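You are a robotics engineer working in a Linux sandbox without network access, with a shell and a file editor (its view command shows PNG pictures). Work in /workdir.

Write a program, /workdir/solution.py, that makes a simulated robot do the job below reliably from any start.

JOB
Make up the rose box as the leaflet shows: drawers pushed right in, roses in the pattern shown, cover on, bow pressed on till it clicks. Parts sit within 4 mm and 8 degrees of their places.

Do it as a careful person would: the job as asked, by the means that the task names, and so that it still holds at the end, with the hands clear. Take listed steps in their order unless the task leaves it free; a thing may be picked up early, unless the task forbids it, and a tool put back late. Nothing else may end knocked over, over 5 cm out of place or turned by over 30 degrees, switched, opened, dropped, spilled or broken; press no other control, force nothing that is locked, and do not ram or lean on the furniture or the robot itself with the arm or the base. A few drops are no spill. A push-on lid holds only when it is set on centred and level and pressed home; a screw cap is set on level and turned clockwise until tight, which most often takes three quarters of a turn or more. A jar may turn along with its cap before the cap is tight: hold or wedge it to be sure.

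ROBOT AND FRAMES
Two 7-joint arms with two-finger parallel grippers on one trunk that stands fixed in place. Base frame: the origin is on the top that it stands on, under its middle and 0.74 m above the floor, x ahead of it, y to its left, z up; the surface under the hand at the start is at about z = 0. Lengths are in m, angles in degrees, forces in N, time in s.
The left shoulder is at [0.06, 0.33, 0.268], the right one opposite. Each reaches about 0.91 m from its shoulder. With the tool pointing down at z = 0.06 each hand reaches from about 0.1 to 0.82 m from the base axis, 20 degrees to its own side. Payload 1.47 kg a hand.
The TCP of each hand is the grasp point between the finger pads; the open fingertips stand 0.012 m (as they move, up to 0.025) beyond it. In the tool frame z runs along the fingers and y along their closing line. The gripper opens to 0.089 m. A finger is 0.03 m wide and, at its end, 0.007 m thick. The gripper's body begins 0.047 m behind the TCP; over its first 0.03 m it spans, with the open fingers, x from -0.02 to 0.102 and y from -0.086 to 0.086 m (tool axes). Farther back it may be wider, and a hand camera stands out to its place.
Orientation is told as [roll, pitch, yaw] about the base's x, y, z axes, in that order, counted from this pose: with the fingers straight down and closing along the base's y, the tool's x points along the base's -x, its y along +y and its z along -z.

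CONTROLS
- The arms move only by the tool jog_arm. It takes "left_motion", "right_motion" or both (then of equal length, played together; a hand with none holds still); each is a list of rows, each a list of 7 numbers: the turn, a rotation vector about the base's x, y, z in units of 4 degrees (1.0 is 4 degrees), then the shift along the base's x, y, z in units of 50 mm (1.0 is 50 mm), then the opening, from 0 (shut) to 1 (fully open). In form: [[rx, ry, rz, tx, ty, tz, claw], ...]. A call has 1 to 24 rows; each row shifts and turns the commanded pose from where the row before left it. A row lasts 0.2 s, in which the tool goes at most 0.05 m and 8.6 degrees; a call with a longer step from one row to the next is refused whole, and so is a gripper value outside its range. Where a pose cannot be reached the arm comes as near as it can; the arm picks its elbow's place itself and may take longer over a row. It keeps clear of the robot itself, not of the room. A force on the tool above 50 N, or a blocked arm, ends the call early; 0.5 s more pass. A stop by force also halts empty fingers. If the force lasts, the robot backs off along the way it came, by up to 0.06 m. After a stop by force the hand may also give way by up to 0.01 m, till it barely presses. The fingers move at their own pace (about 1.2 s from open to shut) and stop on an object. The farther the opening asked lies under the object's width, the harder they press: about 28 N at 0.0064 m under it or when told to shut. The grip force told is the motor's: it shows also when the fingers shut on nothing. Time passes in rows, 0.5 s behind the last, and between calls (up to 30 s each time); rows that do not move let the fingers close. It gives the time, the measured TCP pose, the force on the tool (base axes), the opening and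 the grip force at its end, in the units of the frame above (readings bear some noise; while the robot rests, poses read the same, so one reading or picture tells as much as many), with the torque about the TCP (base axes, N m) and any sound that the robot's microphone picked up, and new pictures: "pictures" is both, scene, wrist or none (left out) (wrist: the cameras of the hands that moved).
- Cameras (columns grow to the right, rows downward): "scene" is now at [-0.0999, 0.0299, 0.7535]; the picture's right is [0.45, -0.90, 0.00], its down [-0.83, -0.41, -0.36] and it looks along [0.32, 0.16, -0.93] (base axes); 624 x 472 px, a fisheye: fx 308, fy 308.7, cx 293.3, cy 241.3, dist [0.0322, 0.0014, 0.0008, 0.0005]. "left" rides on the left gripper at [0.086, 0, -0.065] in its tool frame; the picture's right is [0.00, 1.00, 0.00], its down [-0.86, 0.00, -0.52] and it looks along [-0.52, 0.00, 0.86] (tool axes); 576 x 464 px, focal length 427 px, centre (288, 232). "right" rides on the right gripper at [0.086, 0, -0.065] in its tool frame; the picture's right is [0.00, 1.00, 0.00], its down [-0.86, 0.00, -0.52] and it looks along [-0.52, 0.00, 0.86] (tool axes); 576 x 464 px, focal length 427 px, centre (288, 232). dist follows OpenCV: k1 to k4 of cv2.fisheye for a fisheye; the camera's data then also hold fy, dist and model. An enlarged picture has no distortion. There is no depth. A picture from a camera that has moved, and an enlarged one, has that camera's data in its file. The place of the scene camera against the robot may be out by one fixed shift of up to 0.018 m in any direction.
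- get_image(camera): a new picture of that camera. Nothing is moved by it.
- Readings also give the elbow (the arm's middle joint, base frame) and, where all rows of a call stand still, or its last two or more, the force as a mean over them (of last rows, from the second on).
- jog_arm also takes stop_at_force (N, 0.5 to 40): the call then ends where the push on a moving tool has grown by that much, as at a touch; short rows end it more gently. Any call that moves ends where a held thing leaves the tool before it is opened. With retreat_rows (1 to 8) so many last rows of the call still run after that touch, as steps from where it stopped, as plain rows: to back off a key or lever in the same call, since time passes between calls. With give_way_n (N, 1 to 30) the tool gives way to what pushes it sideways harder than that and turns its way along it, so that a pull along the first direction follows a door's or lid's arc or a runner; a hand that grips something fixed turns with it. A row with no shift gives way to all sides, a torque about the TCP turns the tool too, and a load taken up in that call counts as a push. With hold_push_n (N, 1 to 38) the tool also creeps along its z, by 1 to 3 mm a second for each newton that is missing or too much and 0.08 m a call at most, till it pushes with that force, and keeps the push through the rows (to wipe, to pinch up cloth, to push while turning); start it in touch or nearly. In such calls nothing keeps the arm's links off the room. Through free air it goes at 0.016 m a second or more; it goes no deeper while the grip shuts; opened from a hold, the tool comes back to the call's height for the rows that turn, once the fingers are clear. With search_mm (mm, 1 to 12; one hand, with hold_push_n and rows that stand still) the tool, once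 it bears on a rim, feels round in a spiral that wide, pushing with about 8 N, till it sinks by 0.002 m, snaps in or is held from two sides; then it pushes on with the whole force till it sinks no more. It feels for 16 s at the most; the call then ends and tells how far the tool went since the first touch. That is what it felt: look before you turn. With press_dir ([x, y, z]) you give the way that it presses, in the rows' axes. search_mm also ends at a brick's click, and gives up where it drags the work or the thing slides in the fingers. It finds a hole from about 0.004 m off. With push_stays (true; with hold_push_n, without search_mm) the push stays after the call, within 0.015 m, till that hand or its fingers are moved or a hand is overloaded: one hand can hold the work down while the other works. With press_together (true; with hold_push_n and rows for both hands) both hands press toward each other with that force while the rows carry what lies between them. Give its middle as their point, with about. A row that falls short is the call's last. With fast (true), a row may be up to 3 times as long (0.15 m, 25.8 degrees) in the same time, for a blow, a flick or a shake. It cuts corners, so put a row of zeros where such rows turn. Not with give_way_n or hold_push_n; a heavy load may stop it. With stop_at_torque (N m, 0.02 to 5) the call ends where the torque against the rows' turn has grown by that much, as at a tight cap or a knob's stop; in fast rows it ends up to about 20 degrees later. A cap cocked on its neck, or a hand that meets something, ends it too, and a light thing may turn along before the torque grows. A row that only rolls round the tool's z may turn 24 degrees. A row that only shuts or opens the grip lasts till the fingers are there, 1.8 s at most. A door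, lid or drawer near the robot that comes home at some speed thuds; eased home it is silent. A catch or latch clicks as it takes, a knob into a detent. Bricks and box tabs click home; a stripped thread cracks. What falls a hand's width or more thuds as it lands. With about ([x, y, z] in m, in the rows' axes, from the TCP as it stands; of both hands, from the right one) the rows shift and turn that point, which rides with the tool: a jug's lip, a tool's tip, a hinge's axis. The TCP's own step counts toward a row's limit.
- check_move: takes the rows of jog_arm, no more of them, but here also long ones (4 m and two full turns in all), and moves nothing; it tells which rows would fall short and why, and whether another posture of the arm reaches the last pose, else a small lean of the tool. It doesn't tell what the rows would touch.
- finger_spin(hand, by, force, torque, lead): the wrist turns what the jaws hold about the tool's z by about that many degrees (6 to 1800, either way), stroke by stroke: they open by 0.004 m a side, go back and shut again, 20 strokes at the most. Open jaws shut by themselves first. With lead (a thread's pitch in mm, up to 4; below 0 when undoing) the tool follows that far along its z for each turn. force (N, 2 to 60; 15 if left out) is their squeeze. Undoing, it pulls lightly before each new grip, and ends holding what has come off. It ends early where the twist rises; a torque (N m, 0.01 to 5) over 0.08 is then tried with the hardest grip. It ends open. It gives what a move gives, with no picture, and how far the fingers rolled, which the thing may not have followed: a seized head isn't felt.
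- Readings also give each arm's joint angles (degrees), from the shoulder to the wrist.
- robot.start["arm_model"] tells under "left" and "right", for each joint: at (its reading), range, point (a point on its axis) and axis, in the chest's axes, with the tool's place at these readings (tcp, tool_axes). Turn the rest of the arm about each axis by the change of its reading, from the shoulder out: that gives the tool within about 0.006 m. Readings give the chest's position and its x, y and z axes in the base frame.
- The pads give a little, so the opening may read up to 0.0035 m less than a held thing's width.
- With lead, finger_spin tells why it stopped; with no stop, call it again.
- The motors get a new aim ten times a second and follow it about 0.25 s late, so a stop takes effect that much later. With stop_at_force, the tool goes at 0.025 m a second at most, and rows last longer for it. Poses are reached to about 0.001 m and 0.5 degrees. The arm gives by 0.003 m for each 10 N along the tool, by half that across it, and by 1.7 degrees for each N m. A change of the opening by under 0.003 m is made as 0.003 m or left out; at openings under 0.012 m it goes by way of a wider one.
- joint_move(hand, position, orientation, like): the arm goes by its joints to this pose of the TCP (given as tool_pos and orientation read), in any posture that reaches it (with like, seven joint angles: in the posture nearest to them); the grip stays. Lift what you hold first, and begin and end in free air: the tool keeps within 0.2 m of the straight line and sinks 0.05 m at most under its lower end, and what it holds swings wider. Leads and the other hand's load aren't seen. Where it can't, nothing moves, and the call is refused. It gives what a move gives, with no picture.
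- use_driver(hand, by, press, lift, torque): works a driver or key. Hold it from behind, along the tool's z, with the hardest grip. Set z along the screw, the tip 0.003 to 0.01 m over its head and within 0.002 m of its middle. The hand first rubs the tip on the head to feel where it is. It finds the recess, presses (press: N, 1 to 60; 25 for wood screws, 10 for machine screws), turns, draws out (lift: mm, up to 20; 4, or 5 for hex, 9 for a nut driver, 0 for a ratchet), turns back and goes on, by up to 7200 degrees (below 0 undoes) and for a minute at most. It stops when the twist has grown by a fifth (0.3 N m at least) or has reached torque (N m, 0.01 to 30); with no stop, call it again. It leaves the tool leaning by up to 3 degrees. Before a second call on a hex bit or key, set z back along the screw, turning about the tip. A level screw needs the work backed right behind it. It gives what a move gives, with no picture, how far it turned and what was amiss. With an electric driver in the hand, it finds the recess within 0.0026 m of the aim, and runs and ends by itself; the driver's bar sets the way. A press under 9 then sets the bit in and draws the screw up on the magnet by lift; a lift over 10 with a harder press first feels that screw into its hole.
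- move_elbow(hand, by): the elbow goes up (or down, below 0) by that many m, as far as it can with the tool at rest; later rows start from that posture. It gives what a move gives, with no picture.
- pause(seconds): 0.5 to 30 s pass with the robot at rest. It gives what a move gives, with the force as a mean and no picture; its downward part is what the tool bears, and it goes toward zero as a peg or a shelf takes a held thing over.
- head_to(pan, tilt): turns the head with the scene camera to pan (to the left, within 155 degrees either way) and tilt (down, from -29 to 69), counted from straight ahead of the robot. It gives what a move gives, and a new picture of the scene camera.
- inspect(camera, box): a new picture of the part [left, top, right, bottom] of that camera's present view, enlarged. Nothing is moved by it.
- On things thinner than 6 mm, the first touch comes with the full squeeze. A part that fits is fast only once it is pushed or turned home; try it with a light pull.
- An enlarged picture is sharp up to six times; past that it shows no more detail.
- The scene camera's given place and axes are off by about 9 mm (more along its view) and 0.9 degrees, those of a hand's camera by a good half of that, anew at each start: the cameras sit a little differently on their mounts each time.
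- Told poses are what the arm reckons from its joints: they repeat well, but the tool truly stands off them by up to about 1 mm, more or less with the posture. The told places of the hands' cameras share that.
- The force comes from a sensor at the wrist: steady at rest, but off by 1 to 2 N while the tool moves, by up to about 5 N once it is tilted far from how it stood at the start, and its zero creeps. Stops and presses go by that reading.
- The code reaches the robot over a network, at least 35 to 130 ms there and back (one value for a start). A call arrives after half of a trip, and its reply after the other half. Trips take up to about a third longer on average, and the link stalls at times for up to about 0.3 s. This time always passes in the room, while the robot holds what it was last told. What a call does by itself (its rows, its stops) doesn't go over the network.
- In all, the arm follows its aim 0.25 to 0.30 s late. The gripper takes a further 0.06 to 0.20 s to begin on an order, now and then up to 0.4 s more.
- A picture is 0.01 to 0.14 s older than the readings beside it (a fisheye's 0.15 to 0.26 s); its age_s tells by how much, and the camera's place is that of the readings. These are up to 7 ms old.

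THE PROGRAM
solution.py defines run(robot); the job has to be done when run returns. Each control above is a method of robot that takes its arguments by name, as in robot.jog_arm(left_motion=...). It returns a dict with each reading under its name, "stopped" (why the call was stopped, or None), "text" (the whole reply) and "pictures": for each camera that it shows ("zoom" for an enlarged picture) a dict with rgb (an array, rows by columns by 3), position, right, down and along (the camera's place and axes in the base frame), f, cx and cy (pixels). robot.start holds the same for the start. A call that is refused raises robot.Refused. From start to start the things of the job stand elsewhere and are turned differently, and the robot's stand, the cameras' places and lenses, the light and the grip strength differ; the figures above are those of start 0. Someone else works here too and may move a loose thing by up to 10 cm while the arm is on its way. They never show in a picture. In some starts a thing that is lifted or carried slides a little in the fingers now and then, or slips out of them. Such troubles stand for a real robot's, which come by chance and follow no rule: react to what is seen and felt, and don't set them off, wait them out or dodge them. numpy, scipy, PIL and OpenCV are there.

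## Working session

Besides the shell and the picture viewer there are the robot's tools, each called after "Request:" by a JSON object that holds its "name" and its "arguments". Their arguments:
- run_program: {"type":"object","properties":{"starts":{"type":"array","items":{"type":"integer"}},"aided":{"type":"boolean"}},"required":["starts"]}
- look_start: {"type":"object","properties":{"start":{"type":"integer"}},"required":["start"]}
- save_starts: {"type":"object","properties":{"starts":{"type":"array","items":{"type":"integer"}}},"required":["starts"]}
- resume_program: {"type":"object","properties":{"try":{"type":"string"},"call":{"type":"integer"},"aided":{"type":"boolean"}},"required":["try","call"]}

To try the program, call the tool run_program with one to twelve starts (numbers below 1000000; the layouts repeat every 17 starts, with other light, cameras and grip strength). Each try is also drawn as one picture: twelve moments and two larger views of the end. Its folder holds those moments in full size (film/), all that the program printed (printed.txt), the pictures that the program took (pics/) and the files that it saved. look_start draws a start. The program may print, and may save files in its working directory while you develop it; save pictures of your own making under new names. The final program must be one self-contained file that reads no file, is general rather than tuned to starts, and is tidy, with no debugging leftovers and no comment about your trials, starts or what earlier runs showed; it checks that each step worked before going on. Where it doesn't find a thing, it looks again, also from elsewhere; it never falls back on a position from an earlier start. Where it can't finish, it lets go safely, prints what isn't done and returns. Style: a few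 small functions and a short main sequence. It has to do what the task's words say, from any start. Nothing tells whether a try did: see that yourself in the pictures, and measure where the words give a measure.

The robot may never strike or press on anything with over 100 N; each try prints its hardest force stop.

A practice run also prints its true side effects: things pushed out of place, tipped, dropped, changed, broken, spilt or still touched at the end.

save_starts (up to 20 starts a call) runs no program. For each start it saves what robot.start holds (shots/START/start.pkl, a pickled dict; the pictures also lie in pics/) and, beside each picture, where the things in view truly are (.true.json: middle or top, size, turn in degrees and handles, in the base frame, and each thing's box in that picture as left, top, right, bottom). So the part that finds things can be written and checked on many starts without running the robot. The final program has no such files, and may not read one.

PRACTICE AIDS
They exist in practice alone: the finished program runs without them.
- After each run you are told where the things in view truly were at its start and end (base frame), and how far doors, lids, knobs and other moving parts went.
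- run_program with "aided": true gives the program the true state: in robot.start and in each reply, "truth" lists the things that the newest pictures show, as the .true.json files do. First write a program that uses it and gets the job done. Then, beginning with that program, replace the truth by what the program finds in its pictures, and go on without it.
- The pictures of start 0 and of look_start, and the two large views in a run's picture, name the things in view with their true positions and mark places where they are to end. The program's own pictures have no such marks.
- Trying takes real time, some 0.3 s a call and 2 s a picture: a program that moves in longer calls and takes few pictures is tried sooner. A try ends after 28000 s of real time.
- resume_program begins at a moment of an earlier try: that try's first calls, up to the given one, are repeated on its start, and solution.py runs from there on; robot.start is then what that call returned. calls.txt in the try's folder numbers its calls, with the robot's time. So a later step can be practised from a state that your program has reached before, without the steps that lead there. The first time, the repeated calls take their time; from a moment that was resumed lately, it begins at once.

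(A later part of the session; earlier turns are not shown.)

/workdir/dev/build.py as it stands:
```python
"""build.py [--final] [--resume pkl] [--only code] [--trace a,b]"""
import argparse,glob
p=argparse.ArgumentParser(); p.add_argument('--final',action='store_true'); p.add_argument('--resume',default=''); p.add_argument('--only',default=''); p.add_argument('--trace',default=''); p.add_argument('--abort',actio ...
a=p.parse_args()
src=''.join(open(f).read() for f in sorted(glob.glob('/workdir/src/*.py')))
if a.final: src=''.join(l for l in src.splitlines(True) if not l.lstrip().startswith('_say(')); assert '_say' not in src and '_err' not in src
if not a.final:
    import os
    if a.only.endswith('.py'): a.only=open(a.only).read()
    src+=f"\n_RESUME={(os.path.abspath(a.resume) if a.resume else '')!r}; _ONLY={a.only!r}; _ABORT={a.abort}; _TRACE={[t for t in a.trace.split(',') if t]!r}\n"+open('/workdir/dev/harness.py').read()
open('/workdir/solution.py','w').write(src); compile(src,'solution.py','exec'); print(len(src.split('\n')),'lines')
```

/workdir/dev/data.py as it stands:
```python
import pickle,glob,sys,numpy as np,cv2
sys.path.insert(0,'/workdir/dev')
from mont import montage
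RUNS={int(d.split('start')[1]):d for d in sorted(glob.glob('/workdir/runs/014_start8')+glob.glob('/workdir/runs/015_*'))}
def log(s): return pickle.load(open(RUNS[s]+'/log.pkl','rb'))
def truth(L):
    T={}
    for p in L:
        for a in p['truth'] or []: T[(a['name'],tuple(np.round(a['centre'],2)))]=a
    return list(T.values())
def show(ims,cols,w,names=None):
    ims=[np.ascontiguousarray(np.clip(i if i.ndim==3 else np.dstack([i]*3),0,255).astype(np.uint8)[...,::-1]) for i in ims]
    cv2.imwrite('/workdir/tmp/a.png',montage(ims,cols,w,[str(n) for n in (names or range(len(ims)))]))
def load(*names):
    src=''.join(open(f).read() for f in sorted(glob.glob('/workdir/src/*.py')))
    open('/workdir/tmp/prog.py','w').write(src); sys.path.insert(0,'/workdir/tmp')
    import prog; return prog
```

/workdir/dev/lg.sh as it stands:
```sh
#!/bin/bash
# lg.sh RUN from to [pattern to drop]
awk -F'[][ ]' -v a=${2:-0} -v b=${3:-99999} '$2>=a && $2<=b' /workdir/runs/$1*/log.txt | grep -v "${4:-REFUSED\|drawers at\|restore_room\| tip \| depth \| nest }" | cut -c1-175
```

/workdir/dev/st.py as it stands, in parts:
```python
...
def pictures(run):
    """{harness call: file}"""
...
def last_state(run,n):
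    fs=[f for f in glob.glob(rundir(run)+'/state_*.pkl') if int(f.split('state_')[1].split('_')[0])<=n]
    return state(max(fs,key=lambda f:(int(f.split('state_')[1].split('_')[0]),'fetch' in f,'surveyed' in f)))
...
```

```bash
cd /workdir && cat src/16_things.py
```

```text
# ---------------------------------------------------------------- things

def disc(x, y, *rings):
    """Points on level circles, each given as (radius, z)."""
    circle = turn("Z", np.arange(0, 360, 15))[:, :, 0]
    return np.concatenate([radius * circle + [x, y, z] for radius, z in rings])


def slab(x, y, half, *heights):
    return np.array([[x + sx * half[0], y + sy * half[1], z] for sx in (-1, 1) for sy in (-1, 1) for z in heights])


def frame(channel, half, width, z):
    """The four sides of a level rim."""
    return [(channel, slab(*sign * way * (half - width), np.where(way, width, half), z))
            for way in np.eye(2) for sign in (-1, 1)]


def rose_shape(colour):
    return [("green", disc(0, 0, (0.002, -HEAD_TO_TIP), (0.0033, -0.044), (0.0033, -0.019))),
            ("green", disc(0, 0, (0.005, -0.02), (0.012, -0.016), (0.0152, -0.011))),
            (colour, disc(0, 0, (0.0155, -0.011), (0.0198, -0.001), (0.0195, 0.008), (0.012, HEAD_TO_TOP)))]


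COLOURS = ("red", "white", "purple")
NAMES = {"drawer": "drawer", "cover": "cover", "bow": "bow", **{colour: colour + " rose" for colour in COLOURS}}
SHEET = turn("Y", 30.5) @ np.array([[0, 0, 1], [0, 1, 0], [1, 0, 0]])  # from (up the leaflet, to its left, 0)

# What each kind looks like: convex parts in its own axes, each with the channel that shows it.
SHAPES = {
    "box": [("foam", slab(0, 0, FOAM_HALF, RIM_Z, FOAM_Z))],
    "veiled box": [("dim", np.r_[slab(0, 0, FOAM_HALF, FOAM_Z), slab(0, 0, (0.09, 0.065), 0.1)])],
    "drawer": [("pink", disc(0, -0.0222, (0.018, 0.025))), ("lilac", disc(0, 0.0222, (0.018, 0.025))),
               *frame("cream", DRAWER_HALF, 0.0012, DRAWER_Z)],
    "cover": frame("copper", BOX_HALF - 0.0011, 0.0016, COVER_Z),
    "peg": [("peg", disc(0, 0, (0.0062, PEG_Z - 0.003), (0.0062, PEG_Z - 0.001)))],
    "bow": [("yellow", disc(0, 0, (BOW_RADIUS, 0.001), (BOW_RADIUS - 0.002, 0.01)))],
    "rack": [("brown", slab(0, 0, RACK_HALF, 0, RACK_Z))],
    "leaflet": [("ink", part @ SHEET.T) for part in (
        slab(0.0425, -0.101, (0.0315, 0.041), 0), disc(0.048, 0.098, (0.036, 0)), disc(0.126, 0.147, (0.03, 0)),
        disc(0.125, 0.048, (0.028, 0)), slab(0.116, -0.052, (0.026, 0.049), 0))],
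    **{colour: rose_shape(colour) for colour in COLOURS},
}

# What room each kind takes: blocks in its own axes, each as (middle, half sizes, radius).
BODIES = {
    "box": [((0, 0, 0), (*BOX_HALF, FOAM_Z), 0)],
    "drawer": [((0, 0, 0), (*DRAWER_HALF, DRAWER_Z), 0), ((0, -0.056, 0.015), (0, 0, 0), 0.007)],
    "cover": [((0, 0, 0), (*BOX_HALF, COVER_Z), 0), ((0, 0, 0.06), (0, 0, 0.007), 0.007)],
    "bow": [((0, 0, 0), (0.022, 0.022, 0), 0.013), ((0, 0, 0), (0, 0, 0.018), 0.012)],
    "rack": [((0, 0, 0), (*RACK_HALF, RACK_Z), 0)],
    "lane": [((0, 0, 0), (0.04, 0.064, DRAWER_Z), 0)],
    **dict.fromkeys(COLOURS, [((0, 0, 0), (0, 0, 0), HEAD_RADIUS), ((0, 0, -0.03), (0, 0, 0.012), 0.0035)]),
}

# How well a match must score in a close picture to count as the thing.
LEAST_SCORE = {"rack": 0.32, "cover": 0.2, "drawer": 0.32, "bow": 0.45, "red": 0.5, "purple": 0.5, "white": 0.42}


@dataclass(eq=False)
class Thing:
    """Something on the table. Its place is the middle of its foot, or of its head for a rose."""
    kind: str
    pos: np.ndarray
    axes: np.ndarray = field(default_factory=lambda: np.eye(3))
    score: float = 0.0
    filled: set = field(default_factory=set)  # of the box: the seats that have their parts
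    ajar: dict = field(default_factory=dict)  # of the box: by how much drawers still stand out of their seats

    yaw = property(lambda self: heading(self.axes[:, 0]))
    tilt = property(lambda self: np.degrees(np.arccos(self.axes[2, 2].clip(-1, 1))))
    is_rose = property(lambda self: self.kind in COLOURS)

    def place(self, points):
        return self.pos + np.asarray(points) @ self.axes.T

    def local(self, points):
        return (points - self.pos) @ self.axes

    def turned(self, angle):
        return replace(self, axes=turn("Z", angle) @ self.axes)

    def moved(self, shift):
        return replace(self, pos=self.pos + shift)

    def carried(self, pos, axes):
        """The thing, given in the axes of a pose, in the base frame."""
        return replace(self, pos=pos + axes @ self.pos, axes=axes @ self.axes)

    def seen_from(self, pos, axes):
        """The thing in the axes of a pose."""
        return self.carried(-pos @ axes, axes.T)

    def seat(self, number):
        """The part that belongs in one of the box's seats, as it sits there."""
        return Thing(SEATS[number][0], self.place(SEATS[number][1]), self.axes)

    def contents(self):
        return [self.seat(number) for number in self.filled]

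    def open_seats(self, seats):
        return [number for number in seats if number not in self.filled]

    def parts(self):
        if COVER in self.filled:
            return Thing("veiled box", self.pos, self.axes).parts() + self.seat(COVER).parts()
        heads = [(None, part.parts()[-1][1]) for part in self.contents() if part.is_rose]
        planted = self.is_rose and self.tilt < 1 and self.pos[2] > 0.05  # its stem is in a hole
        return [(channel, self.place(points)) for channel, points in SHAPES[self.kind][int(planted):]] + heads

    def channels(self):
        return {channel for channel, _ in self.parts() if channel}

    def solids(self):
        if self.kind == "leaflet":
            return [Block(self.place(SHEET @ [0.148, 0, 0]), (0.152, 0.21, 0.003), self.axes @ SHEET)]
        berth = 0.007 if self.is_rose and self.pos[2] < 0.05 else 0  # a loose rose topples or rolls at a touch
        own = [Block(self.place(middle), half, self.axes, radius + berth) for middle, half, radius in BODIES[self.kind]]
        return own + [solid for part in self.contents() for solid in part.solids()[:1 if part.is_rose else 2]]

    def balls(self):
        """The thing itself as balls, kept off the level it stands on."""
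        if self.is_rose:
            return placed(np.array([[0, 0, 0, HEAD_RADIUS - 0.003], [0, 0, -0.035, 0.003]]), self.pos, self.axes)
        (_, half, radius), *others = BODIES[self.kind]
        plan = lattice(np.add(half[:2], radius) - 0.008, 0.025)
        levels = [np.c_[plan + z * UP, np.full(len(plan), 0.008)] for z in np.arange(0.016, max(half[2], 0.02), 0.027)]
        return placed(np.vstack(levels + [[*middle, radius] for middle, _, radius in others if middle[2]]),
                      self.pos, self.axes)


# ---------------------------------------------------------------- finding things in pictures

def edges(image):
    """Positive just inside the bright parts of an image, negative just outside."""
    return -cv2.Laplacian(cv2.GaussianBlur(image, (0, 0), 1.5), cv2.CV_32F)


def draw(view, thing, z, count, step):
    """How a thing would look on a level grid round it, for each of its channels."""
    images = {channel: np.zeros((2 * (2 * count + 1),) * 2, np.uint8) for channel in thing.channels()}
    toward = view.eye - thing.pos
    for channel, points in sorted(thing.parts(), key=lambda part: (part[0] is None, part[1].mean(0) @ toward)):
        cells = 2 * ((view.onto(points, z) - thing.pos)[:, 1::-1] / step + count) + 0.5
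        hull = cv2.convexHull(np.round(16 * cells.clip(-9999, 9999)).astype(np.int32))
        for name, image in images.items():
            cv2.fillConvexPoly(image, hull, 255 * (name == channel), cv2.LINE_8, 4)
    return {name: cv2.resize(image / np.float32(255), None, fx=0.5, fy=0.5, interpolation=cv2.INTER_AREA)
            for name, image in images.items()}


def search(views, guesses, reach, step, count=1):
    """Slides the guesses for a thing over the views by up to reach, and gives the best matches.

    The guesses share their x and y. A match scores 1 if all its outline is there.
    """
    first = guesses[0]
    points = np.concatenate([points for guess in guesses for _, points in guess.parts()])
    z, span = points[:, 2].mean(), int(reach / step) + 1
    size = int(max(abs(view.onto(points, z) - first.pos)[:, :2].clip(0, 0.45).max() for view in views) / step) + 6
    grid = square(at_height(first.pos, z), span + size, step)
    seen = [cv2.erode(view.sample("seen", grid), np.ones((5, 5))) for view in views]
    maps = [{name: edges(view.sample(name, grid)) * mask for name in first.channels()}
            for view, mask in zip(views, seen)]
    scores, weights = np.zeros((len(guesses), 2 * span + 1, 2 * span + 1), np.float32), np.zeros(len(guesses))
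    for (i, guess), (view, shown) in product(enumerate(guesses), zip(views, maps)):
        for name, image in draw(view, guess, z, size, step).items():
            scores[i] += cv2.matchTemplate(shown[name], image, cv2.TM_CCORR)
            weights[i] += (edges(image) * image).sum()
    shifts = square(np.zeros(3), span, step)
    odds = np.array([0.85 if 100 < guess.tilt < 170 or guess.tilt > 10 and guess.pos[2] > 0.04 else 1
                     for guess in guesses])  # a rose seldom rests on its rim, or lies on top of something
    scores *= (odds / np.sqrt(weights * weights.mean()))[:, None, None].astype(np.float32)
    best, matches = scores.max(0), []
    for _ in range(count):
        row, column = np.array(np.unravel_index(best[1:-1, 1:-1].argmax(), (2 * span - 1,) * 2)) + 1
        i = scores[:, row, column].argmax()
        between = [np.clip((high - low) / max(2 * (2 * middle - low - high), 1e-6), -0.5, 0.5) for low, middle, high in
                   (scores[i, row - 1:row + 2, column], scores[i, row, column - 1:column + 2])]
        matches.append(replace(guesses[i].moved(shifts[row, column] + step * np.r_[between, 0]),
                               score=float(scores[i, row, column] * np.sqrt(weights.mean() / weights[i]))))
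        best[norm(shifts - shifts[row, column]) < 0.03] = -1
    return matches


def find(view, thing, reach, yaws, count=1):
    """The best matches for a thing, at any of the yaws and anywhere within reach."""
    return search([view], [thing.turned(yaw) for yaw in yaws], reach, 0.003, count)


def refine(views, thing, reach=0.025):
    """A thing's place and yaw, from a guess that is within a few degrees."""
    spread = np.arange(-6, 7) * {"bow": 0, "peg": 0, "drawer": 3}.get(thing.kind, 1)
    rough = search(views, [thing.turned(angle) for angle in np.unique(spread)], reach, 0.002)[0]
    fine = search(views, [rough.turned(angle) for angle in np.unique(spread / 5)], 0.004, 0.0008)[0]
    return replace(fine, score=rough.score)


def rose_poses(colour, place, floor, step=20):
    """A rose that stands at a place, with its stem in the floor if that is raised, and tipped ones."""
    ways = range(0, 360, 10 if floor > RACK_Z else step)  # on the foam, only its stem shows that a rose lies
    return [Thing(colour, at_height(place, max(floor - STEM, 0) + HEAD_TO_TIP))] + [
        Thing(colour, at_height(place, floor + 0.019), turn("ZY", way, tilt))
        for tilt, way in [*product((80, 135), ways), (180, 0)]]


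def refine_rose(views, rose, floor):
    """A rose's colour, place and tilt, from a guess at its place; floor(place) is the height under it."""
    lies = int(rose.tilt > 10 and rose.pos[2] > FOAM_Z)  # on the foam it would seem to stand if its stem were hidden
    rose = search(views, rose_poses(rose.kind, rose.pos, floor(rose.pos))[lies:], 0.028, 0.002)[0]
    red, purple, green = (np.mean([view.sample(name, square(rose.pos, 8, 0.002)) for view in views])
                          for name in ("red", "purple", "green"))
    colour = "white" if max(red, purple) < 0.15 * (1 - green) else "red" if red > purple else "purple"
    rough = search(views, rose_poses(colour, rose.pos, floor(rose.pos))[lies:], 0.015, 0.002)[0]
    nods = [0] if rough.tilt < 1 else [0, 11] if rough.tilt < 100 else range(-24, 25, 12)
    turns = [0] if rough.tilt < 1 else np.arange(-3, 4) * (4 if rough.tilt < 170 else 26)
    guesses = [replace(rough, axes=turn("Z", angle) @ rough.axes @ turn("Y", nod))
               for angle, nod in product(turns, nods)]
    return replace(search(views, guesses, 0.005, 0.0013)[0], score=rough.score)


def find_holes(view, box):
    """The holes of the foam that show empty, as {number: place}."""
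    found = {}
    for number, hole in enumerate(box.place(HOLES)):
        grid = square(hole - 0.0015 * UP, 44, 0.0005)
        light = view.sample("light", grid)
        foam = view.sample("foam", grid) * view.sample("seen", grid) > 0.5
        if foam.mean() < 0.25:
            continue
        labels, count = ndimage.label(light < 0.55 * np.median(light[foam]))
        for blob in (labels == label for label in range(1, count + 1)):
            if not 130 < blob.sum() < 480:
                continue
            middle = grid[blob].mean(0)
            away = norm(grid - middle)
            ring = (away > 0.0065) & (away < 0.008)
            if norm(middle - hole) < 0.014 and away[blob].max() < 0.0068 and foam[ring].mean() > 0.7:
                found[number] = middle
    return found


def fit_to_holes(box, holes):
    """The box moved onto its holes as found; they set its yaw too where they lie far enough apart."""
    model, found = box.place(HOLES[list(holes)]), np.array(list(holes.values()))
    a, b = (points[:, 0] - points[:, 0].mean() + 1j * (points[:, 1] - points[:, 1].mean()) for points in (model, found))
    box = box.turned(np.angle((b * a.conj()).sum(), deg=True) if abs(a).max() > 0.04 else 0)
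    return box.moved(at_height((found - box.place(HOLES[list(holes)])).mean(0), 0))


def fit_mount(camera, misses, extras=0):
    """Sets a camera's mount, and gives some extra unknowns, so that misses(extras) in pixels are least."""
    def errors(x):
        camera.mount = x[:7]
        return np.r_[np.ravel(misses(x[7:])), 0.4 * x[:7] / np.repeat([0.01, 0.005, 0.006], [3, 3, 1])]

    x = optimize.least_squares(errors, np.r_[camera.mount, np.zeros(extras)], loss="soft_l1", x_scale=0.01).x
    camera.mount = x[:7]
    return x[7:]


def calibrate(camera, sightings, box):
    """Makes a hand camera's sightings (view, hole numbers, pixels) of the box agree; gives the box."""
    def posed(x):
        return box.moved(at_height(x, 0)).turned(np.degrees(x[2]))

    def misses(x):
        holes = posed(x).place(HOLES - 0.0015 * UP)
        return np.concatenate([view.pixels(holes[numbers]) - pixels for view, numbers, pixels in sightings])

    return posed(fit_mount(camera, misses, 3))


def align(view, things):
    """Makes the scene camera show things at the places where the hands' cameras have found them."""
    pairs = [(thing, search([view], [thing], 0.035, 0.002)[0]) for thing in things]
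    pairs = [(thing.pos, view.pixels(match.pos)) for thing, match in pairs if match.score > 0.3]
    fit_mount(view.camera, lambda _: [view.pixels(place) - pixel for place, pixel in pairs])


def slot_evidence(view, box):
    """Above 0 if the box's front shows dark slots, below 0 if it shows a plain wall, else 0."""
    def light(x, half):
        along = np.linspace(x - half, x + half, 9)
        patch = box.place([[[u, -BOX_HALF[1], z] for u in along] for z in (0.026, 0.03, 0.033)])
        return np.median(view.sample("light", patch)) if view.sample("seen", patch).mean() > 0.7 else np.nan

    if unit(view.eye - box.place([0, -BOX_HALF[1], 0.03])) @ -box.axes[:, 1] < 0.24:
        return 0.0
    return float(np.nan_to_num(0.82 - np.mean([light(x, 0.022) for x in SLOTS_X]) / light(0, 0.014)).clip(-0.3, 0.3))


def find_stem_tip(view, rose):
    """The end of a held rose's stem, a stem's length from the head and near where it should be; None if unseen."""
    ahead = rose.place([0, 0, -0.034])
    ray = unit(ahead - view.eye)
    along = unit(np.cross(np.cross(ray, -rose.axes[:, 2]), ray))
    cells = square(np.zeros(3), 70, 0.0004)
    grid = ahead + cells[..., :1] * along + cells[..., 1:2] * np.cross(ray, along)
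    green = cv2.morphologyEx(np.uint8(view.sample("green", grid) > 0.4), cv2.MORPH_OPEN, np.ones((4, 4)))
    labels, count = ndimage.label(cv2.morphologyEx(green, cv2.MORPH_CLOSE, np.ones((7, 7))))
    sizes = np.bincount(labels[:, 45:96].ravel(), minlength=count + 1)[1:]
    if not count or sizes.max() < 60:
        return None
    stem = grid[labels == sizes.argmax() + 1]
    lengths = stem @ along
    ray = unit(stem[lengths > lengths.max() - 0.003].mean(0) - view.eye)
    points = view.eye + np.arange(0.08, 0.2, 0.0002)[:, None] * ray
    misses = ((norm(points - rose.pos) - HEAD_TO_TIP + 0.0005) / 0.0015) ** 2
    return points[(misses + (norm(points - rose.place([0, 0, -HEAD_TO_TIP])) / 0.005) ** 2).argmin()]


def rim_scores(view, places, axes):
    """How well the rims of covers in some poses match a picture."""
    rim = lattice(BOX_HALF - 0.0011, 0.004)
    rim = rim[(abs(rim[:, :2]) > BOX_HALF - 0.002).any(1)] + COVER_Z * UP
    points = places[:, None] + rim @ axes.transpose(0, 2, 1)
    return (view.sample("rim", points) * view.sample("seen", points)).sum(1)


def propped(view, cover):
    """A cover whose peg shows where this one's does, but that rests on something with one side, as its rim shows."""
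    ways, tilts, yaws = np.array(list(product(range(0, 360, 15), np.arange(3, 18, 1.5), range(-8, 9)))).T
    axes = turn("Z", ways) @ turn("Y", tilts) @ turn("Z", yaws - ways) @ cover.axes
    top = cover.place([0, 0, PEG_Z])
    rises = abs(axes[:, 2, :2]) @ BOX_HALF + PEG_Z * axes[:, 2, 2] - top[2]
    places = top + rises[:, None] * (view.eye - top) / (view.eye - top)[2] - PEG_Z * axes[..., 2]
    best = rim_scores(view, places, axes).argmax()
    return search([view], [replace(cover, pos=places[best], axes=axes[best])], 0.002, 0.002)[0]


def refine_cover(views, cover):
    """A cover's pose by its peg and its rim, from a guess at it."""
    peg = refine(views, replace(cover, kind="peg"))
    if peg.score < 0.6:  # a lamp's glare may hide it
        return refine(views, cover)
    cover = Thing("cover", views[0].onto(peg.place([0, 0, PEG_Z]), PEG_Z) - PEG_Z * UP).turned(cover.yaw)
    level = refine(views, cover, 0.003)
    tipped = propped(views[0], replace(level, pos=cover.pos))
    return tipped if tipped.score > max(level.score, 0.25) + 0.03 else level


def cover_twist(view, cover, hinge):
    """By how much a held cover has turned about its peg, by its rim, which may also hang low or tip about a hinge.

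    So little of the rim is in view that a few degrees can't be told from none.
    """
    yaws, nods, sags = np.array(list(product(np.arange(-40, 40.1, 0.5), range(-4, 5, 2), np.arange(-2, 8) * 0.0015))).T
    axes = Rotation.from_rotvec(nods[:, None] * hinge, degrees=True).as_matrix() @ turn("Z", yaws) @ cover.axes
    scores = rim_scores(view, cover.pos + (COVER_Z - sags[:, None]) * UP - COVER_Z * axes[..., 2], axes)
    yaw = yaws[(scores - 0.6 * abs(yaws).clip(0, 4) - 0.08 * abs(yaws) - 0.3 * abs(nods) - 80 * abs(sags)).argmax()]
    return yaw if abs(yaw) > 4.5 else 0.0
```

```bash
cd /workdir/dev && python3 build.py
```

```text
2437 lines
```

Request:
{"name": "run_program", "arguments": {"starts": [219], "aided": true}}

```text
start 219: the program ran to its end; ended at 1668 s after 904 calls; force stops 0; side effects: rb rose9 on the floor; picture: runs/059_start219/film.png
truly, at the start (base frame, m): rose box middle [0.326, 0.238, 0.037], turned -88.0 degrees; soap drawer middle [0.484, 0.134, 0.015], turned -8.0 degrees; soap drawer middle [0.459, -0.021, 0.015], turned -165.0 degrees; soap rose middle [0.52, 0.575, 0.031], turned -14.0 degrees; soap rose middle [0.452, 0.448, 0.038], turned -91.0 degrees; soap rose middle [0.451, 0.39, 0.038], turned -91.0 degrees; soap rose middle [0.395, 0.507, 0.038], turned -91.0 degrees; soap rose middle [0.394, 0.449, 0.038], turned -91.0 degrees; soap rose middle [0.393, 0.391, 0.038], turned -91.0 degrees; soap rose middle [0.375, 0.581, 0.031], turned 94.0 degrees; soap rose middle [0.337, 0.45, 0.038], turned -91.0 degrees; soap rose middle [0.336, 0.392, 0.038], turned -91.0 degrees; soap rose middle [0.279, 0.451, 0.038], turned -91.0 degrees; clear cover middle [0.216, 0.008, 0.037], turned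 -8.0 degrees; dotted bow middle [0.482, 0.301, 0.015], turned -85.0 degrees; rose carrier middle [0.366, 0.45, 0.017], turned -91.0 degrees
truly, at the end (base frame, m): rose box middle [0.337, 0.233, 0.037], turned -86.0 degrees; soap drawer middle [0.296, 0.281, 0.019], turned -85.0 degrees; soap drawer middle [0.303, 0.181, 0.019], turned -86.0 degrees; soap rose middle [0.339, 0.208, 0.078], turned -170.0 degrees; soap rose middle [0.453, 0.45, 0.038], turned -90.0 degrees; soap rose middle [0.453, 0.392, 0.038], turned -90.0 degrees; soap rose middle [0.392, 0.162, 0.078], turned -89.0 degrees; soap rose middle [0.332, 0.308, 0.078], turned -100.0 degrees; soap rose middle [0.395, 0.391, 0.038], turned -91.0 degrees; soap rose middle [0.382, 0.311, 0.078], turned 83.0 degrees; soap rose middle [0.385, 0.262, 0.078], turned -100.0 degrees; soap rose middle [0.335, 0.258, 0.078], turned -82.0 degrees; soap rose middle [-0.157, 0.746, -0.724], turned -157.0 degrees; soap rose middle [0.342, 0.158, 0.078], turned -84.0 degrees; soap rose middle [0.389, 0.212, 0.078], turned -79.0 degrees; clear cover middle [0.209, 0.65, 0.037], turned -4.0 degrees
Looking again: there is no way to a drawer.
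Looking again: there is no way to a drawer.
Looking again: a rose does not go into its hole.
Looking again: the fingers missed a red rose.
Looking again: the left hand has lost hold of the red rose.
Looking again: the fingers met something above a red rose.
Looking again: the fingers met something above a white rose.
Looking again: a rose does not go into its hole.
Looking again: a red rose is not where it was.
Looking again: a red rose is not where it was.
Looking again: a red rose is not where it was.
Looking again: the right arm finds no way to its rest.
Looking again: the right arm finds no way to its rest.
Looking again: the right arm finds no way to its rest.
Looking again: the right arm finds no way to its rest.
Looking again: the right arm finds no way to its rest.
Looking again: the right arm finds no way to its rest.
Looking again: the right arm finds no way to its rest.
Looking again: the right arm finds no way to its rest.
Looking again: the right arm finds no way to its rest.
While leaving: the right arm finds no way to its rest.
Not done: front row, cover, bow.
[904] END real 1605s cpu 314s
```

```bash
cd /workdir && cp tmp/final_057.py solution.py && cd dev && ./lg.sh 059 0 480 "REFUSED\|drawers at\|restore_room\| nest " | head -230
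```

```text
[64 122s] surveyed walls [0.71, 0.76, 2.0] missing {} real 95s
[64 122s] == make_room real 95 cpu 13
[64 122s] room 6.9 [-0.03  -0.165  0.   ] [cover(0.217,0.008,0.000 y-5 s0.52)<0.6,-0.1 3.0>] right 20
[64 122s] set aside cover(0.217,0.008,0.000 y-5 s0.52)<0.6,-0.1 3.0> left [0.21 0.65 0.  ] 1.2 180
[68 142s] hover cover(0.218,0.009,0.000 y-4 s0.32)<2.0,1.0 3.8> [-0.0004  0.0051  0.    ] 0.83
[84 173s] check_box 0.0416 0.11 0.1
[95 191s] check_box 0.0716 0.11 0.08
[102 200s] == fetch [12 13] real 174 cpu 29
[102 200s] plan drawer(0.463,-0.027,0.000 y-162 s0.67)<2.3,0.5 3.2> left 13 2.7 180
[106 206s] TROUBLE there is no way to a drawer | hover:1614 < take:1635 < fetch:2236
[137 250s] surveyed walls [0.71, 0.76, 2.0] missing {} real 220s
[137 250s] == make_room real 220 cpu 39
[137 250s] room 2.3 [0. 0. 0.] [] left 1
[137 250s] == fetch [12 13] real 221 cpu 40
[137 250s] plan drawer(0.460,-0.027,0.000 y-162 s0.69)<-1.4,-0.2 2.8> left 13 3.1 180
[139 257s] TROUBLE there is no way to a drawer | hover:1614 < take:1635 < fetch:2236
[172 310s] surveyed walls [0.71, 0.76, 2.0] missing {} real 274s
[172 310s] == make_room real 274 cpu 52
[172 310s] room 2.3 [0. 0. 0.] [] left 1
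[172 310s] == fetch [12 13] real 276 cpu 53
[172 310s] plan drawer(0.463,-0.027,0.000 y-162 s0.65)<2.4,-0.2 2.8> left 13 2.6 180
[178 323s] hover drawer(0.465,-0.027,0.000 y-162 s0.76)<4.4,0.6 3.4> [0.0033 0.0011 0.    ] 0.54
[185 334s] check_box 0.0031 0.34 0.34
[197 355s] drawer out 0.0461 -0.002
[208 382s] drawer out -0.001 0.0006
[208 382s] == fetch [12] real 335 cpu 54
[208 382s] plan drawer(0.487,0.140,0.000 y-5 s0.65)<2.4,-0.2 3.4> right 12 2.5 180
[214 389s] hover drawer(0.485,0.140,0.000 y-8 s0.71)<-0.2,-0.8 -0.2> [ 0.0005 -0.0001  0.    ] 0.54
[221 400s] check_box 0.0014 0.3 0.3
[232 421s] drawer out 0.0406 0.0003
[244 448s] drawer out -0.0024 -0.0048
[244 448s] restore [0.01  0.161 0.   ] [0.01  0.161 0.   ]
[249 456s] check_box 0.0377 0.4 0.4
[255 468s]    text: stopped in row 2 (left hand): the held thing left the tool; the commanded pose is now the measured one
[261 474s] check_box 0.0309 0.41 0.4
[272 488s] check_box 0.0059 0.43 0.43
[278 497s] == fetch [0 1 2 3] real 444 cpu 61
[278 497s] plan purple(0.120,0.431,0.046 y0 s0.92)<0.9,1.0 t0> left 2 2.9 135
[282 502s] hover purple(0.123,0.428,0.046 y0 s0.85)<3.7,-1.7 t0> [0.0002 0.0001 0.    ] 0.91
[289 513s] tip [-32.5   0.   53.3] [-32.5   0.   53.3] False True 9 true [-10.5   1.5  31.8] t45 dyaw 75.4
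[292 519s] depth 0.0004 [2.2, 1.3, -0.4]
[296 523s] depth 0.0031 [2.3, 1.4, -0.6]
[303 540s] TROUBLE a rose does not go into its hole | plant_rose:1937 < fit:2210 < fetch:2236
[335 590s] surveyed walls [0.71, 0.76, 2.0] missing {} real 532s
[335 590s] == fetch [0 1 2 3] real 535 cpu 76
[335 590s] plan purple(0.415,0.024,0.019 y8 t80 s0.65)<3.1,-2.2 t80> left 2 2.5 140
[340 604s] hover purple(0.413,0.020,0.019 y-172 t91 s0.64)<0.4,-5.8 t80> [-0.0011 -0.      0.    ] 0.71
[348 618s] tip [28.8 -6.2 53.4] [35.8 -0.  49.5] True True 9 true [ 9.   0.5 33.5] t38 dyaw 18.7
[351 623s] depth 0.0 [-1.6, -0.7, 1.0]
[358 631s] depth 0.0245 [-2.2, -1.1, 1.0]
[362 636s] planted 3.5 0.96 0.0
[362 636s] == fetch [0 1 3] real 579 cpu 78
[362 636s] plan red(0.375,0.580,0.046 y0 s0.88)<-0.2,-1.0 t0> left 0 0.8 180
[367 643s] hover red(0.381,0.580,0.046 y0 s0.89)<5.7,-0.6 t0> [0.0015 0.0002 0.    ] 0.83
[374 654s] tip [ 1.2 -2.  66.2] [-0.2  0.  66.6] True True 4 true [ 1.1  2.8 35.8] t7 dyaw -85.3
[376 657s] depth 0.0264 [0.0, 0.0, 0.2]
[380 661s] planted 2.5 0.95 0.0
[380 661s] == fetch [1 3] real 601 cpu 78
[380 661s] plan red(0.519,0.575,0.046 y0 s0.86)<-1.5,-0.4 t0> left 3 0.8 180
[385 668s] hover red(0.525,0.574,0.046 y0 s0.89)<5.1,-0.6 t0> [ 0.0018 -0.0001  0.    ] 0.84
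[389 674s] TROUBLE the fingers missed a red rose | take:1647 < fetch:2236 < complete:2260
[443 782s] surveyed walls [0.71, 0.76, 2.0] missing {} real 695s
[443 782s] == fetch [1 3] real 698 cpu 95
[443 782s] plan red(0.047,0.509,0.046 y0 s0.89)<1.3,0.5 t0> left 3 2.2 150
[450 800s]    text: stopped in row 5 (left hand): the held thing left the tool; the commanded pose is now the measured one
[450 800s] TROUBLE the left hand has lost hold of the red rose | call:920 < jog:938 < go:952 < take:1653
[451 804s]    text: heard: thud, thud
```

View /workdir/runs/059_start219/film.png

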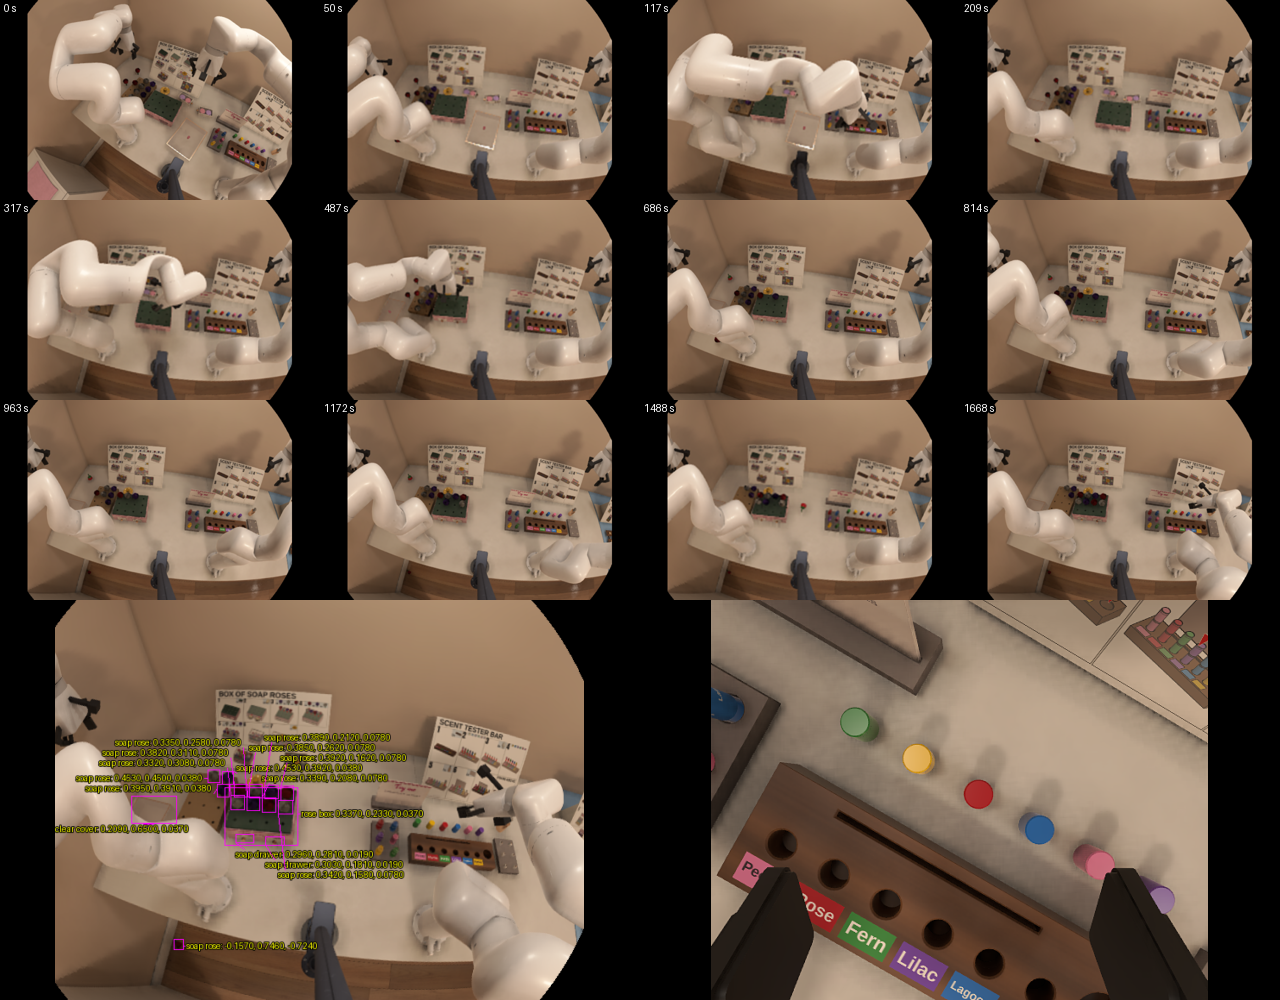

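```bash
cd /workdir/dev && ./lg.sh 059 451 2000 "REFUSED\|drawers at\|restore_room\| nest \|== fetch" | head -120; cat > z3.py <<'E'
from st import *
np.set_printoptions(precision=4,suppress=True,linewidth=200)
run=sys.argv[1]
b=last_state(run,130)
for a in b.arms: print(a.side,np.degrees(a.camera.mount[:3]).round(2),(a.camera.mount[3:6]*1000).round(1),a.camera.mount[6].round(4))
ps=pictures(run); ks=[k for k in ps if k<45 and ('left' in ps[k] or 'right' in ps[k])]
for k in ks:
    j=json.load(open(ps[k][:-4]+'.json')); print(k,ps[k].split('/')[-1],np.round(j['position'],3),np.round(j['along'],2),np.round(j['right'],2))
show([cv2.imread(ps[k])[...,::-1] for k in ks[:12]],4,380,[f'{k} '+ps[k].split('_')[-1] for k in ks[:12]])
E
python3 z3.py 059
```

```text
[451 804s]    text: heard: thud, thud
[505 911s] surveyed walls [0.71, 0.76, 2.0] missing {'red': 1} real 801s
[505 911s] plan white(0.335,0.450,0.053 y0 s0.70)<-1.8,-0.1 t0> left 1 1.0 180
[509 919s] hover white(0.340,0.455,0.053 y0 s0.74)<2.7,4.9 t0> [0.     0.0007 0.    ] 0.75
[516 930s] tip [ 0.7 -2.5 65.8] [-0.2  0.  66.2] True True 6 true [ 1.   1.6 33.5] t5 dyaw -88.8
[518 935s] depth 0.0283 [-0.4, -0.5, 1.1]
[522 940s] planted 3.9 0.84 0.0
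[522 940s] plan red(0.392,0.509,0.053 y0 s0.93)<-5.2,0.4 t0> left 3 0.7 180
[527 946s] hover red(0.401,0.513,0.053 y0 s0.94)<4.2,3.5 t0> [0.0009 0.0004 0.    ] 0.91
[530 951s] TROUBLE the fingers met something above a red rose | take:1644 < fetch:2236 < complete:2260
[590 1058s] surveyed walls [0.71, 0.76, 2.0] missing {'red': 1} real 931s
[590 1058s] plan red(0.394,0.511,0.053 y0 s0.89)<-3.7,2.3 t0> left 3 0.9 180
[594 1066s] hover red(0.393,0.509,0.053 y0 s0.96)<-4.8,-0.2 t0> [-0.0011 -0.0014  0.    ] 0.9
[601 1077s] tip [-1.3 -1.8 66.2] [-0.3  0.  66.7] True True 5 true [-0.3  1.6 34.5] t5 dyaw 87.2
[603 1081s] depth 0.0271 [1.6, -1.0, -0.5]
[607 1085s] planted 2.2 0.8 0.0
[607 1085s] plan purple(0.339,0.393,0.053 y0 s0.94)<3.0,-1.2 t0> left 5 1.6 180
[612 1090s] hover purple(0.334,0.389,0.053 y0 s0.87)<-2.1,-4.5 t0> [ 0.0002 -0.0021  0.    ] 0.86
[619 1100s] tip [ 2.  -2.7 65.9] [ 0.7 -0.  66.4] True True 7 true [ 1.1  1.3 34.2] t5 dyaw 89.6
[621 1104s] depth 0.0272 [1.3, 0.4, -0.4]
[625 1108s] planted 1.0 0.87 0.0
[625 1108s] plan white(0.277,0.449,0.053 y0 s0.74)<-0.9,-2.5 t0> left 7 2.2 180
[630 1116s] hover white(0.278,0.449,0.053 y0 s0.58)<0.1,-3.4 t0> [ 0.0016 -0.0025  0.    ] 0.42
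[637 1130s] tip [ 0.4 -2.9 65.9] [-0.3  0.  66.4] True True 5 true [ 0.4  0.7 34.3] t5 dyaw 88.8
[639 1134s] depth 0.0269 [0.4, 0.5, 0.6]
[643 1139s] planted 1.6 0.82 0.0
[643 1139s] plan white(0.403,0.448,0.053 y0 s0.64)<9.2,-0.6 t0> left 4 1.9 180
[648 1150s] hover white(0.394,0.443,0.053 y0 s0.46)<0.1,-5.8 t0> [-0.0003 -0.0005  0.    ] 0.46
[652 1156s] TROUBLE the fingers met something above a white rose | take:1644 < fetch:2236 < complete:2260
[702 1253s] surveyed walls [0.71, 0.76, 2.0] missing {'red': 1} real 1114s
[702 1253s] plan white(0.393,0.451,0.053 y0 s0.73)<-1.5,2.8 t0> left 4 1.8 180
[707 1264s] hover white(0.395,0.452,0.053 y0 s0.59)<1.2,4.1 t0> [0.0012 0.0019 0.    ] 0.72
[714 1274s] tip [ 1.7 -3.  65.8] [ 1.   0.  66.3] True True 4 true [ 2.7  2.7 33.6] t5 dyaw 87.2
[716 1278s] depth 0.027 [0.7, -1.2, 0.8]
[720 1282s] planted 3.3 0.66 0.0
[720 1282s] set aside red(0.566,0.672,0.019 y-154 t180 s0.66)<-0.8,0.6 t180> left [0.45 0.05 0.02] 10.0 50
[725 1320s] hover red(0.563,0.669,0.019 y-128 t180 s0.87)<-3.8,-2.5 t180> [0.0003 0.0005 0.    ] 0.72
[736 1343s] plan red(0.450,0.050,0.020 y45 t100 s0.00)<2.3,1.3 t99> left 6 5.1 140
[743 1352s] hover red(0.452,0.050,0.019 y-136 t80 s0.86)<-2.8,1.5 t80> [-0.0002 -0.0002  0.    ] 0.84
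[752 1368s] tip [ 18.1 -13.2  60.9] [15.1  0.  64.1] True True 4 true [ 5.9 -3.  36.1] t22 dyaw -73.5
[755 1374s] depth 0.0021 [-0.7, -0.9, 1.1]
[761 1381s] depth 0.0134 [-1.2, -0.7, 1.5]
[769 1398s] TROUBLE a rose does not go into its hole | plant_rose:1937 < fit:2210 < fetch:2236
[813 1476s] surveyed walls [0.71, 0.76, 2.0] missing {} real 1365s
[813 1476s] plan red(0.390,0.031,0.019 y-8 t80 s0.69)<-0.9,1.2 t78> left 6 3.8 140
[818 1492s] hover red(0.392,0.026,0.019 y168 t91 s0.66)<1.6,-3.2 t78> [-0.0019 -0.0002  0.    ] 0.7
[826 1504s] tip [24.8  6.2 55.5] [35.8 -0.  49.2] True True 4 true [ 7.8  6.  30.2] t45 dyaw 84.9
[831 1513s] depth 0.0215 [-1.9, -1.2, 0.8]
[835 1519s] planted 5.2 0.97 0.0
[835 1519s] plan red(0.392,-0.375,0.046 y0 s0.51)<-4.2,-393.9 t80> right 9 6.9 180
[838 1526s] TROUBLE a red rose is not where it was | hover:1630 < take:1635 < fetch:2236
[856 1552s] surveyed walls [0.71, 0.76, 2.0] missing {} real 1447s
[856 1552s] plan red(0.392,-0.375,0.046 y0 s0.50)<-4.2,-393.9 t80> right 9 6.7 180
[858 1562s] TROUBLE a red rose is not where it was | hover:1630 < take:1635 < fetch:2236
[878 1594s] surveyed walls [0.71, 0.76, 2.0] missing {} real 1489s
[878 1594s] plan red(0.392,-0.375,0.046 y0 s0.50)<-4.2,-393.9 t80> right 9 7.1 180
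[880 1626s] TROUBLE a red rose is not where it was | hover:1630 < take:1635 < fetch:2236
[903 1664s] TROUBLE the right arm finds no way to its rest | rest:1171 < begin:1185 < look:1212 < sweep:1348
[904 1668s] TROUBLE the right arm finds no way to its rest | rest:1171 < rest:1236 < survey:1450 < survey:2412
[904 1668s] TROUBLE the right arm finds no way to its rest | rest:1171 < rest:1236 < survey:1450 < survey:2412
[904 1668s] TROUBLE the right arm finds no way to its rest | rest:1171 < rest:1236 < survey:1450 < survey:2412
[904 1668s] TROUBLE the right arm finds no way to its rest | rest:1171 < rest:1236 < survey:1450 < survey:2412
[904 1668s] TROUBLE the right arm finds no way to its rest | rest:1171 < rest:1236 < survey:1450 < survey:2412
[904 1668s] TROUBLE the right arm finds no way to its rest | rest:1171 < rest:1236 < survey:1450 < survey:2412
[904 1668s] TROUBLE the right arm finds no way to its rest | rest:1171 < rest:1236 < survey:1450 < survey:2412
[904 1668s] TROUBLE the right arm finds no way to its rest | rest:1171 < rest:1236 < survey:1450 < survey:2412
[904 1668s] TROUBLE the right arm finds no way to its rest | rest:1171 < rest:1236 < leave:2302 < run:2317
[904 1668s] END real 1605s cpu 314s
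right [-0.53 -0.03  0.01] [ 3.2  2.  -3.3] 0.0039
left [ 0.4   2.28 -3.24] [-13.6   2.6  -7.1] -0.0032
11 013_right.png [0.304 0.233 0.324] [ 0.01 -0.03 -1.  ] [ 0.86  0.5  -0.  ]
13 016_right.png [0.499 0.16  0.263] [-0.55  0.29 -0.78] [-0.47 -0.88  0.  ]
15 018_right.png [0.33  0.108 0.288] [-0.02  0.52 -0.86] [-1.   -0.03  0.  ]
20 025_left.png [0.325 0.228 0.324] [-0.    0.04 -1.  ] [-1.  0.  0.]
22 027_left.png [0.154 0.148 0.262] [ 0.52  0.33 -0.79] [-0.53  0.85  0.  ]
24 030_left.png [0.502 0.161 0.262] [-0.55  0.29 -0.79] [-0.46 -0.89 -0.  ]
27 033_left.png [0.214 0.472 0.404] [-0.09  0.15 -0.98] [-0.86 -0.5   0.  ]
29 036_left.png [0.335 0.53  0.374] [-0.21  0.37 -0.9 ] [-0.87 -0.5   0.  ]
32 040_left.png [0.379 0.468 0.349] [-0.02 -0.03 -1.  ] [ 0.87 -0.5  -0.  ]
34 043_left.png [0.206 0.006 0.329] [ 0.04  0.   -1.  ] [0. 1. 0.]
37 046_left.png [0.476 0.131 0.28 ] [ 0.01  0.03 -1.  ] [-0.87  0.5   0.  ]
40 050_left.png [ 0.464 -0.036  0.28 ] [-0.02  0.03 -1.  ] [-0.86 -0.5   0.  ]
42 052_left.png [0.483 0.295 0.28 ] [-0.02  0.03 -1.  ] [-0.87 -0.5   0.  ]
44 055_left.png [0.117 0.408 0.296] [ 0.    0.04 -1.  ] [-1. -0. -0.]
```

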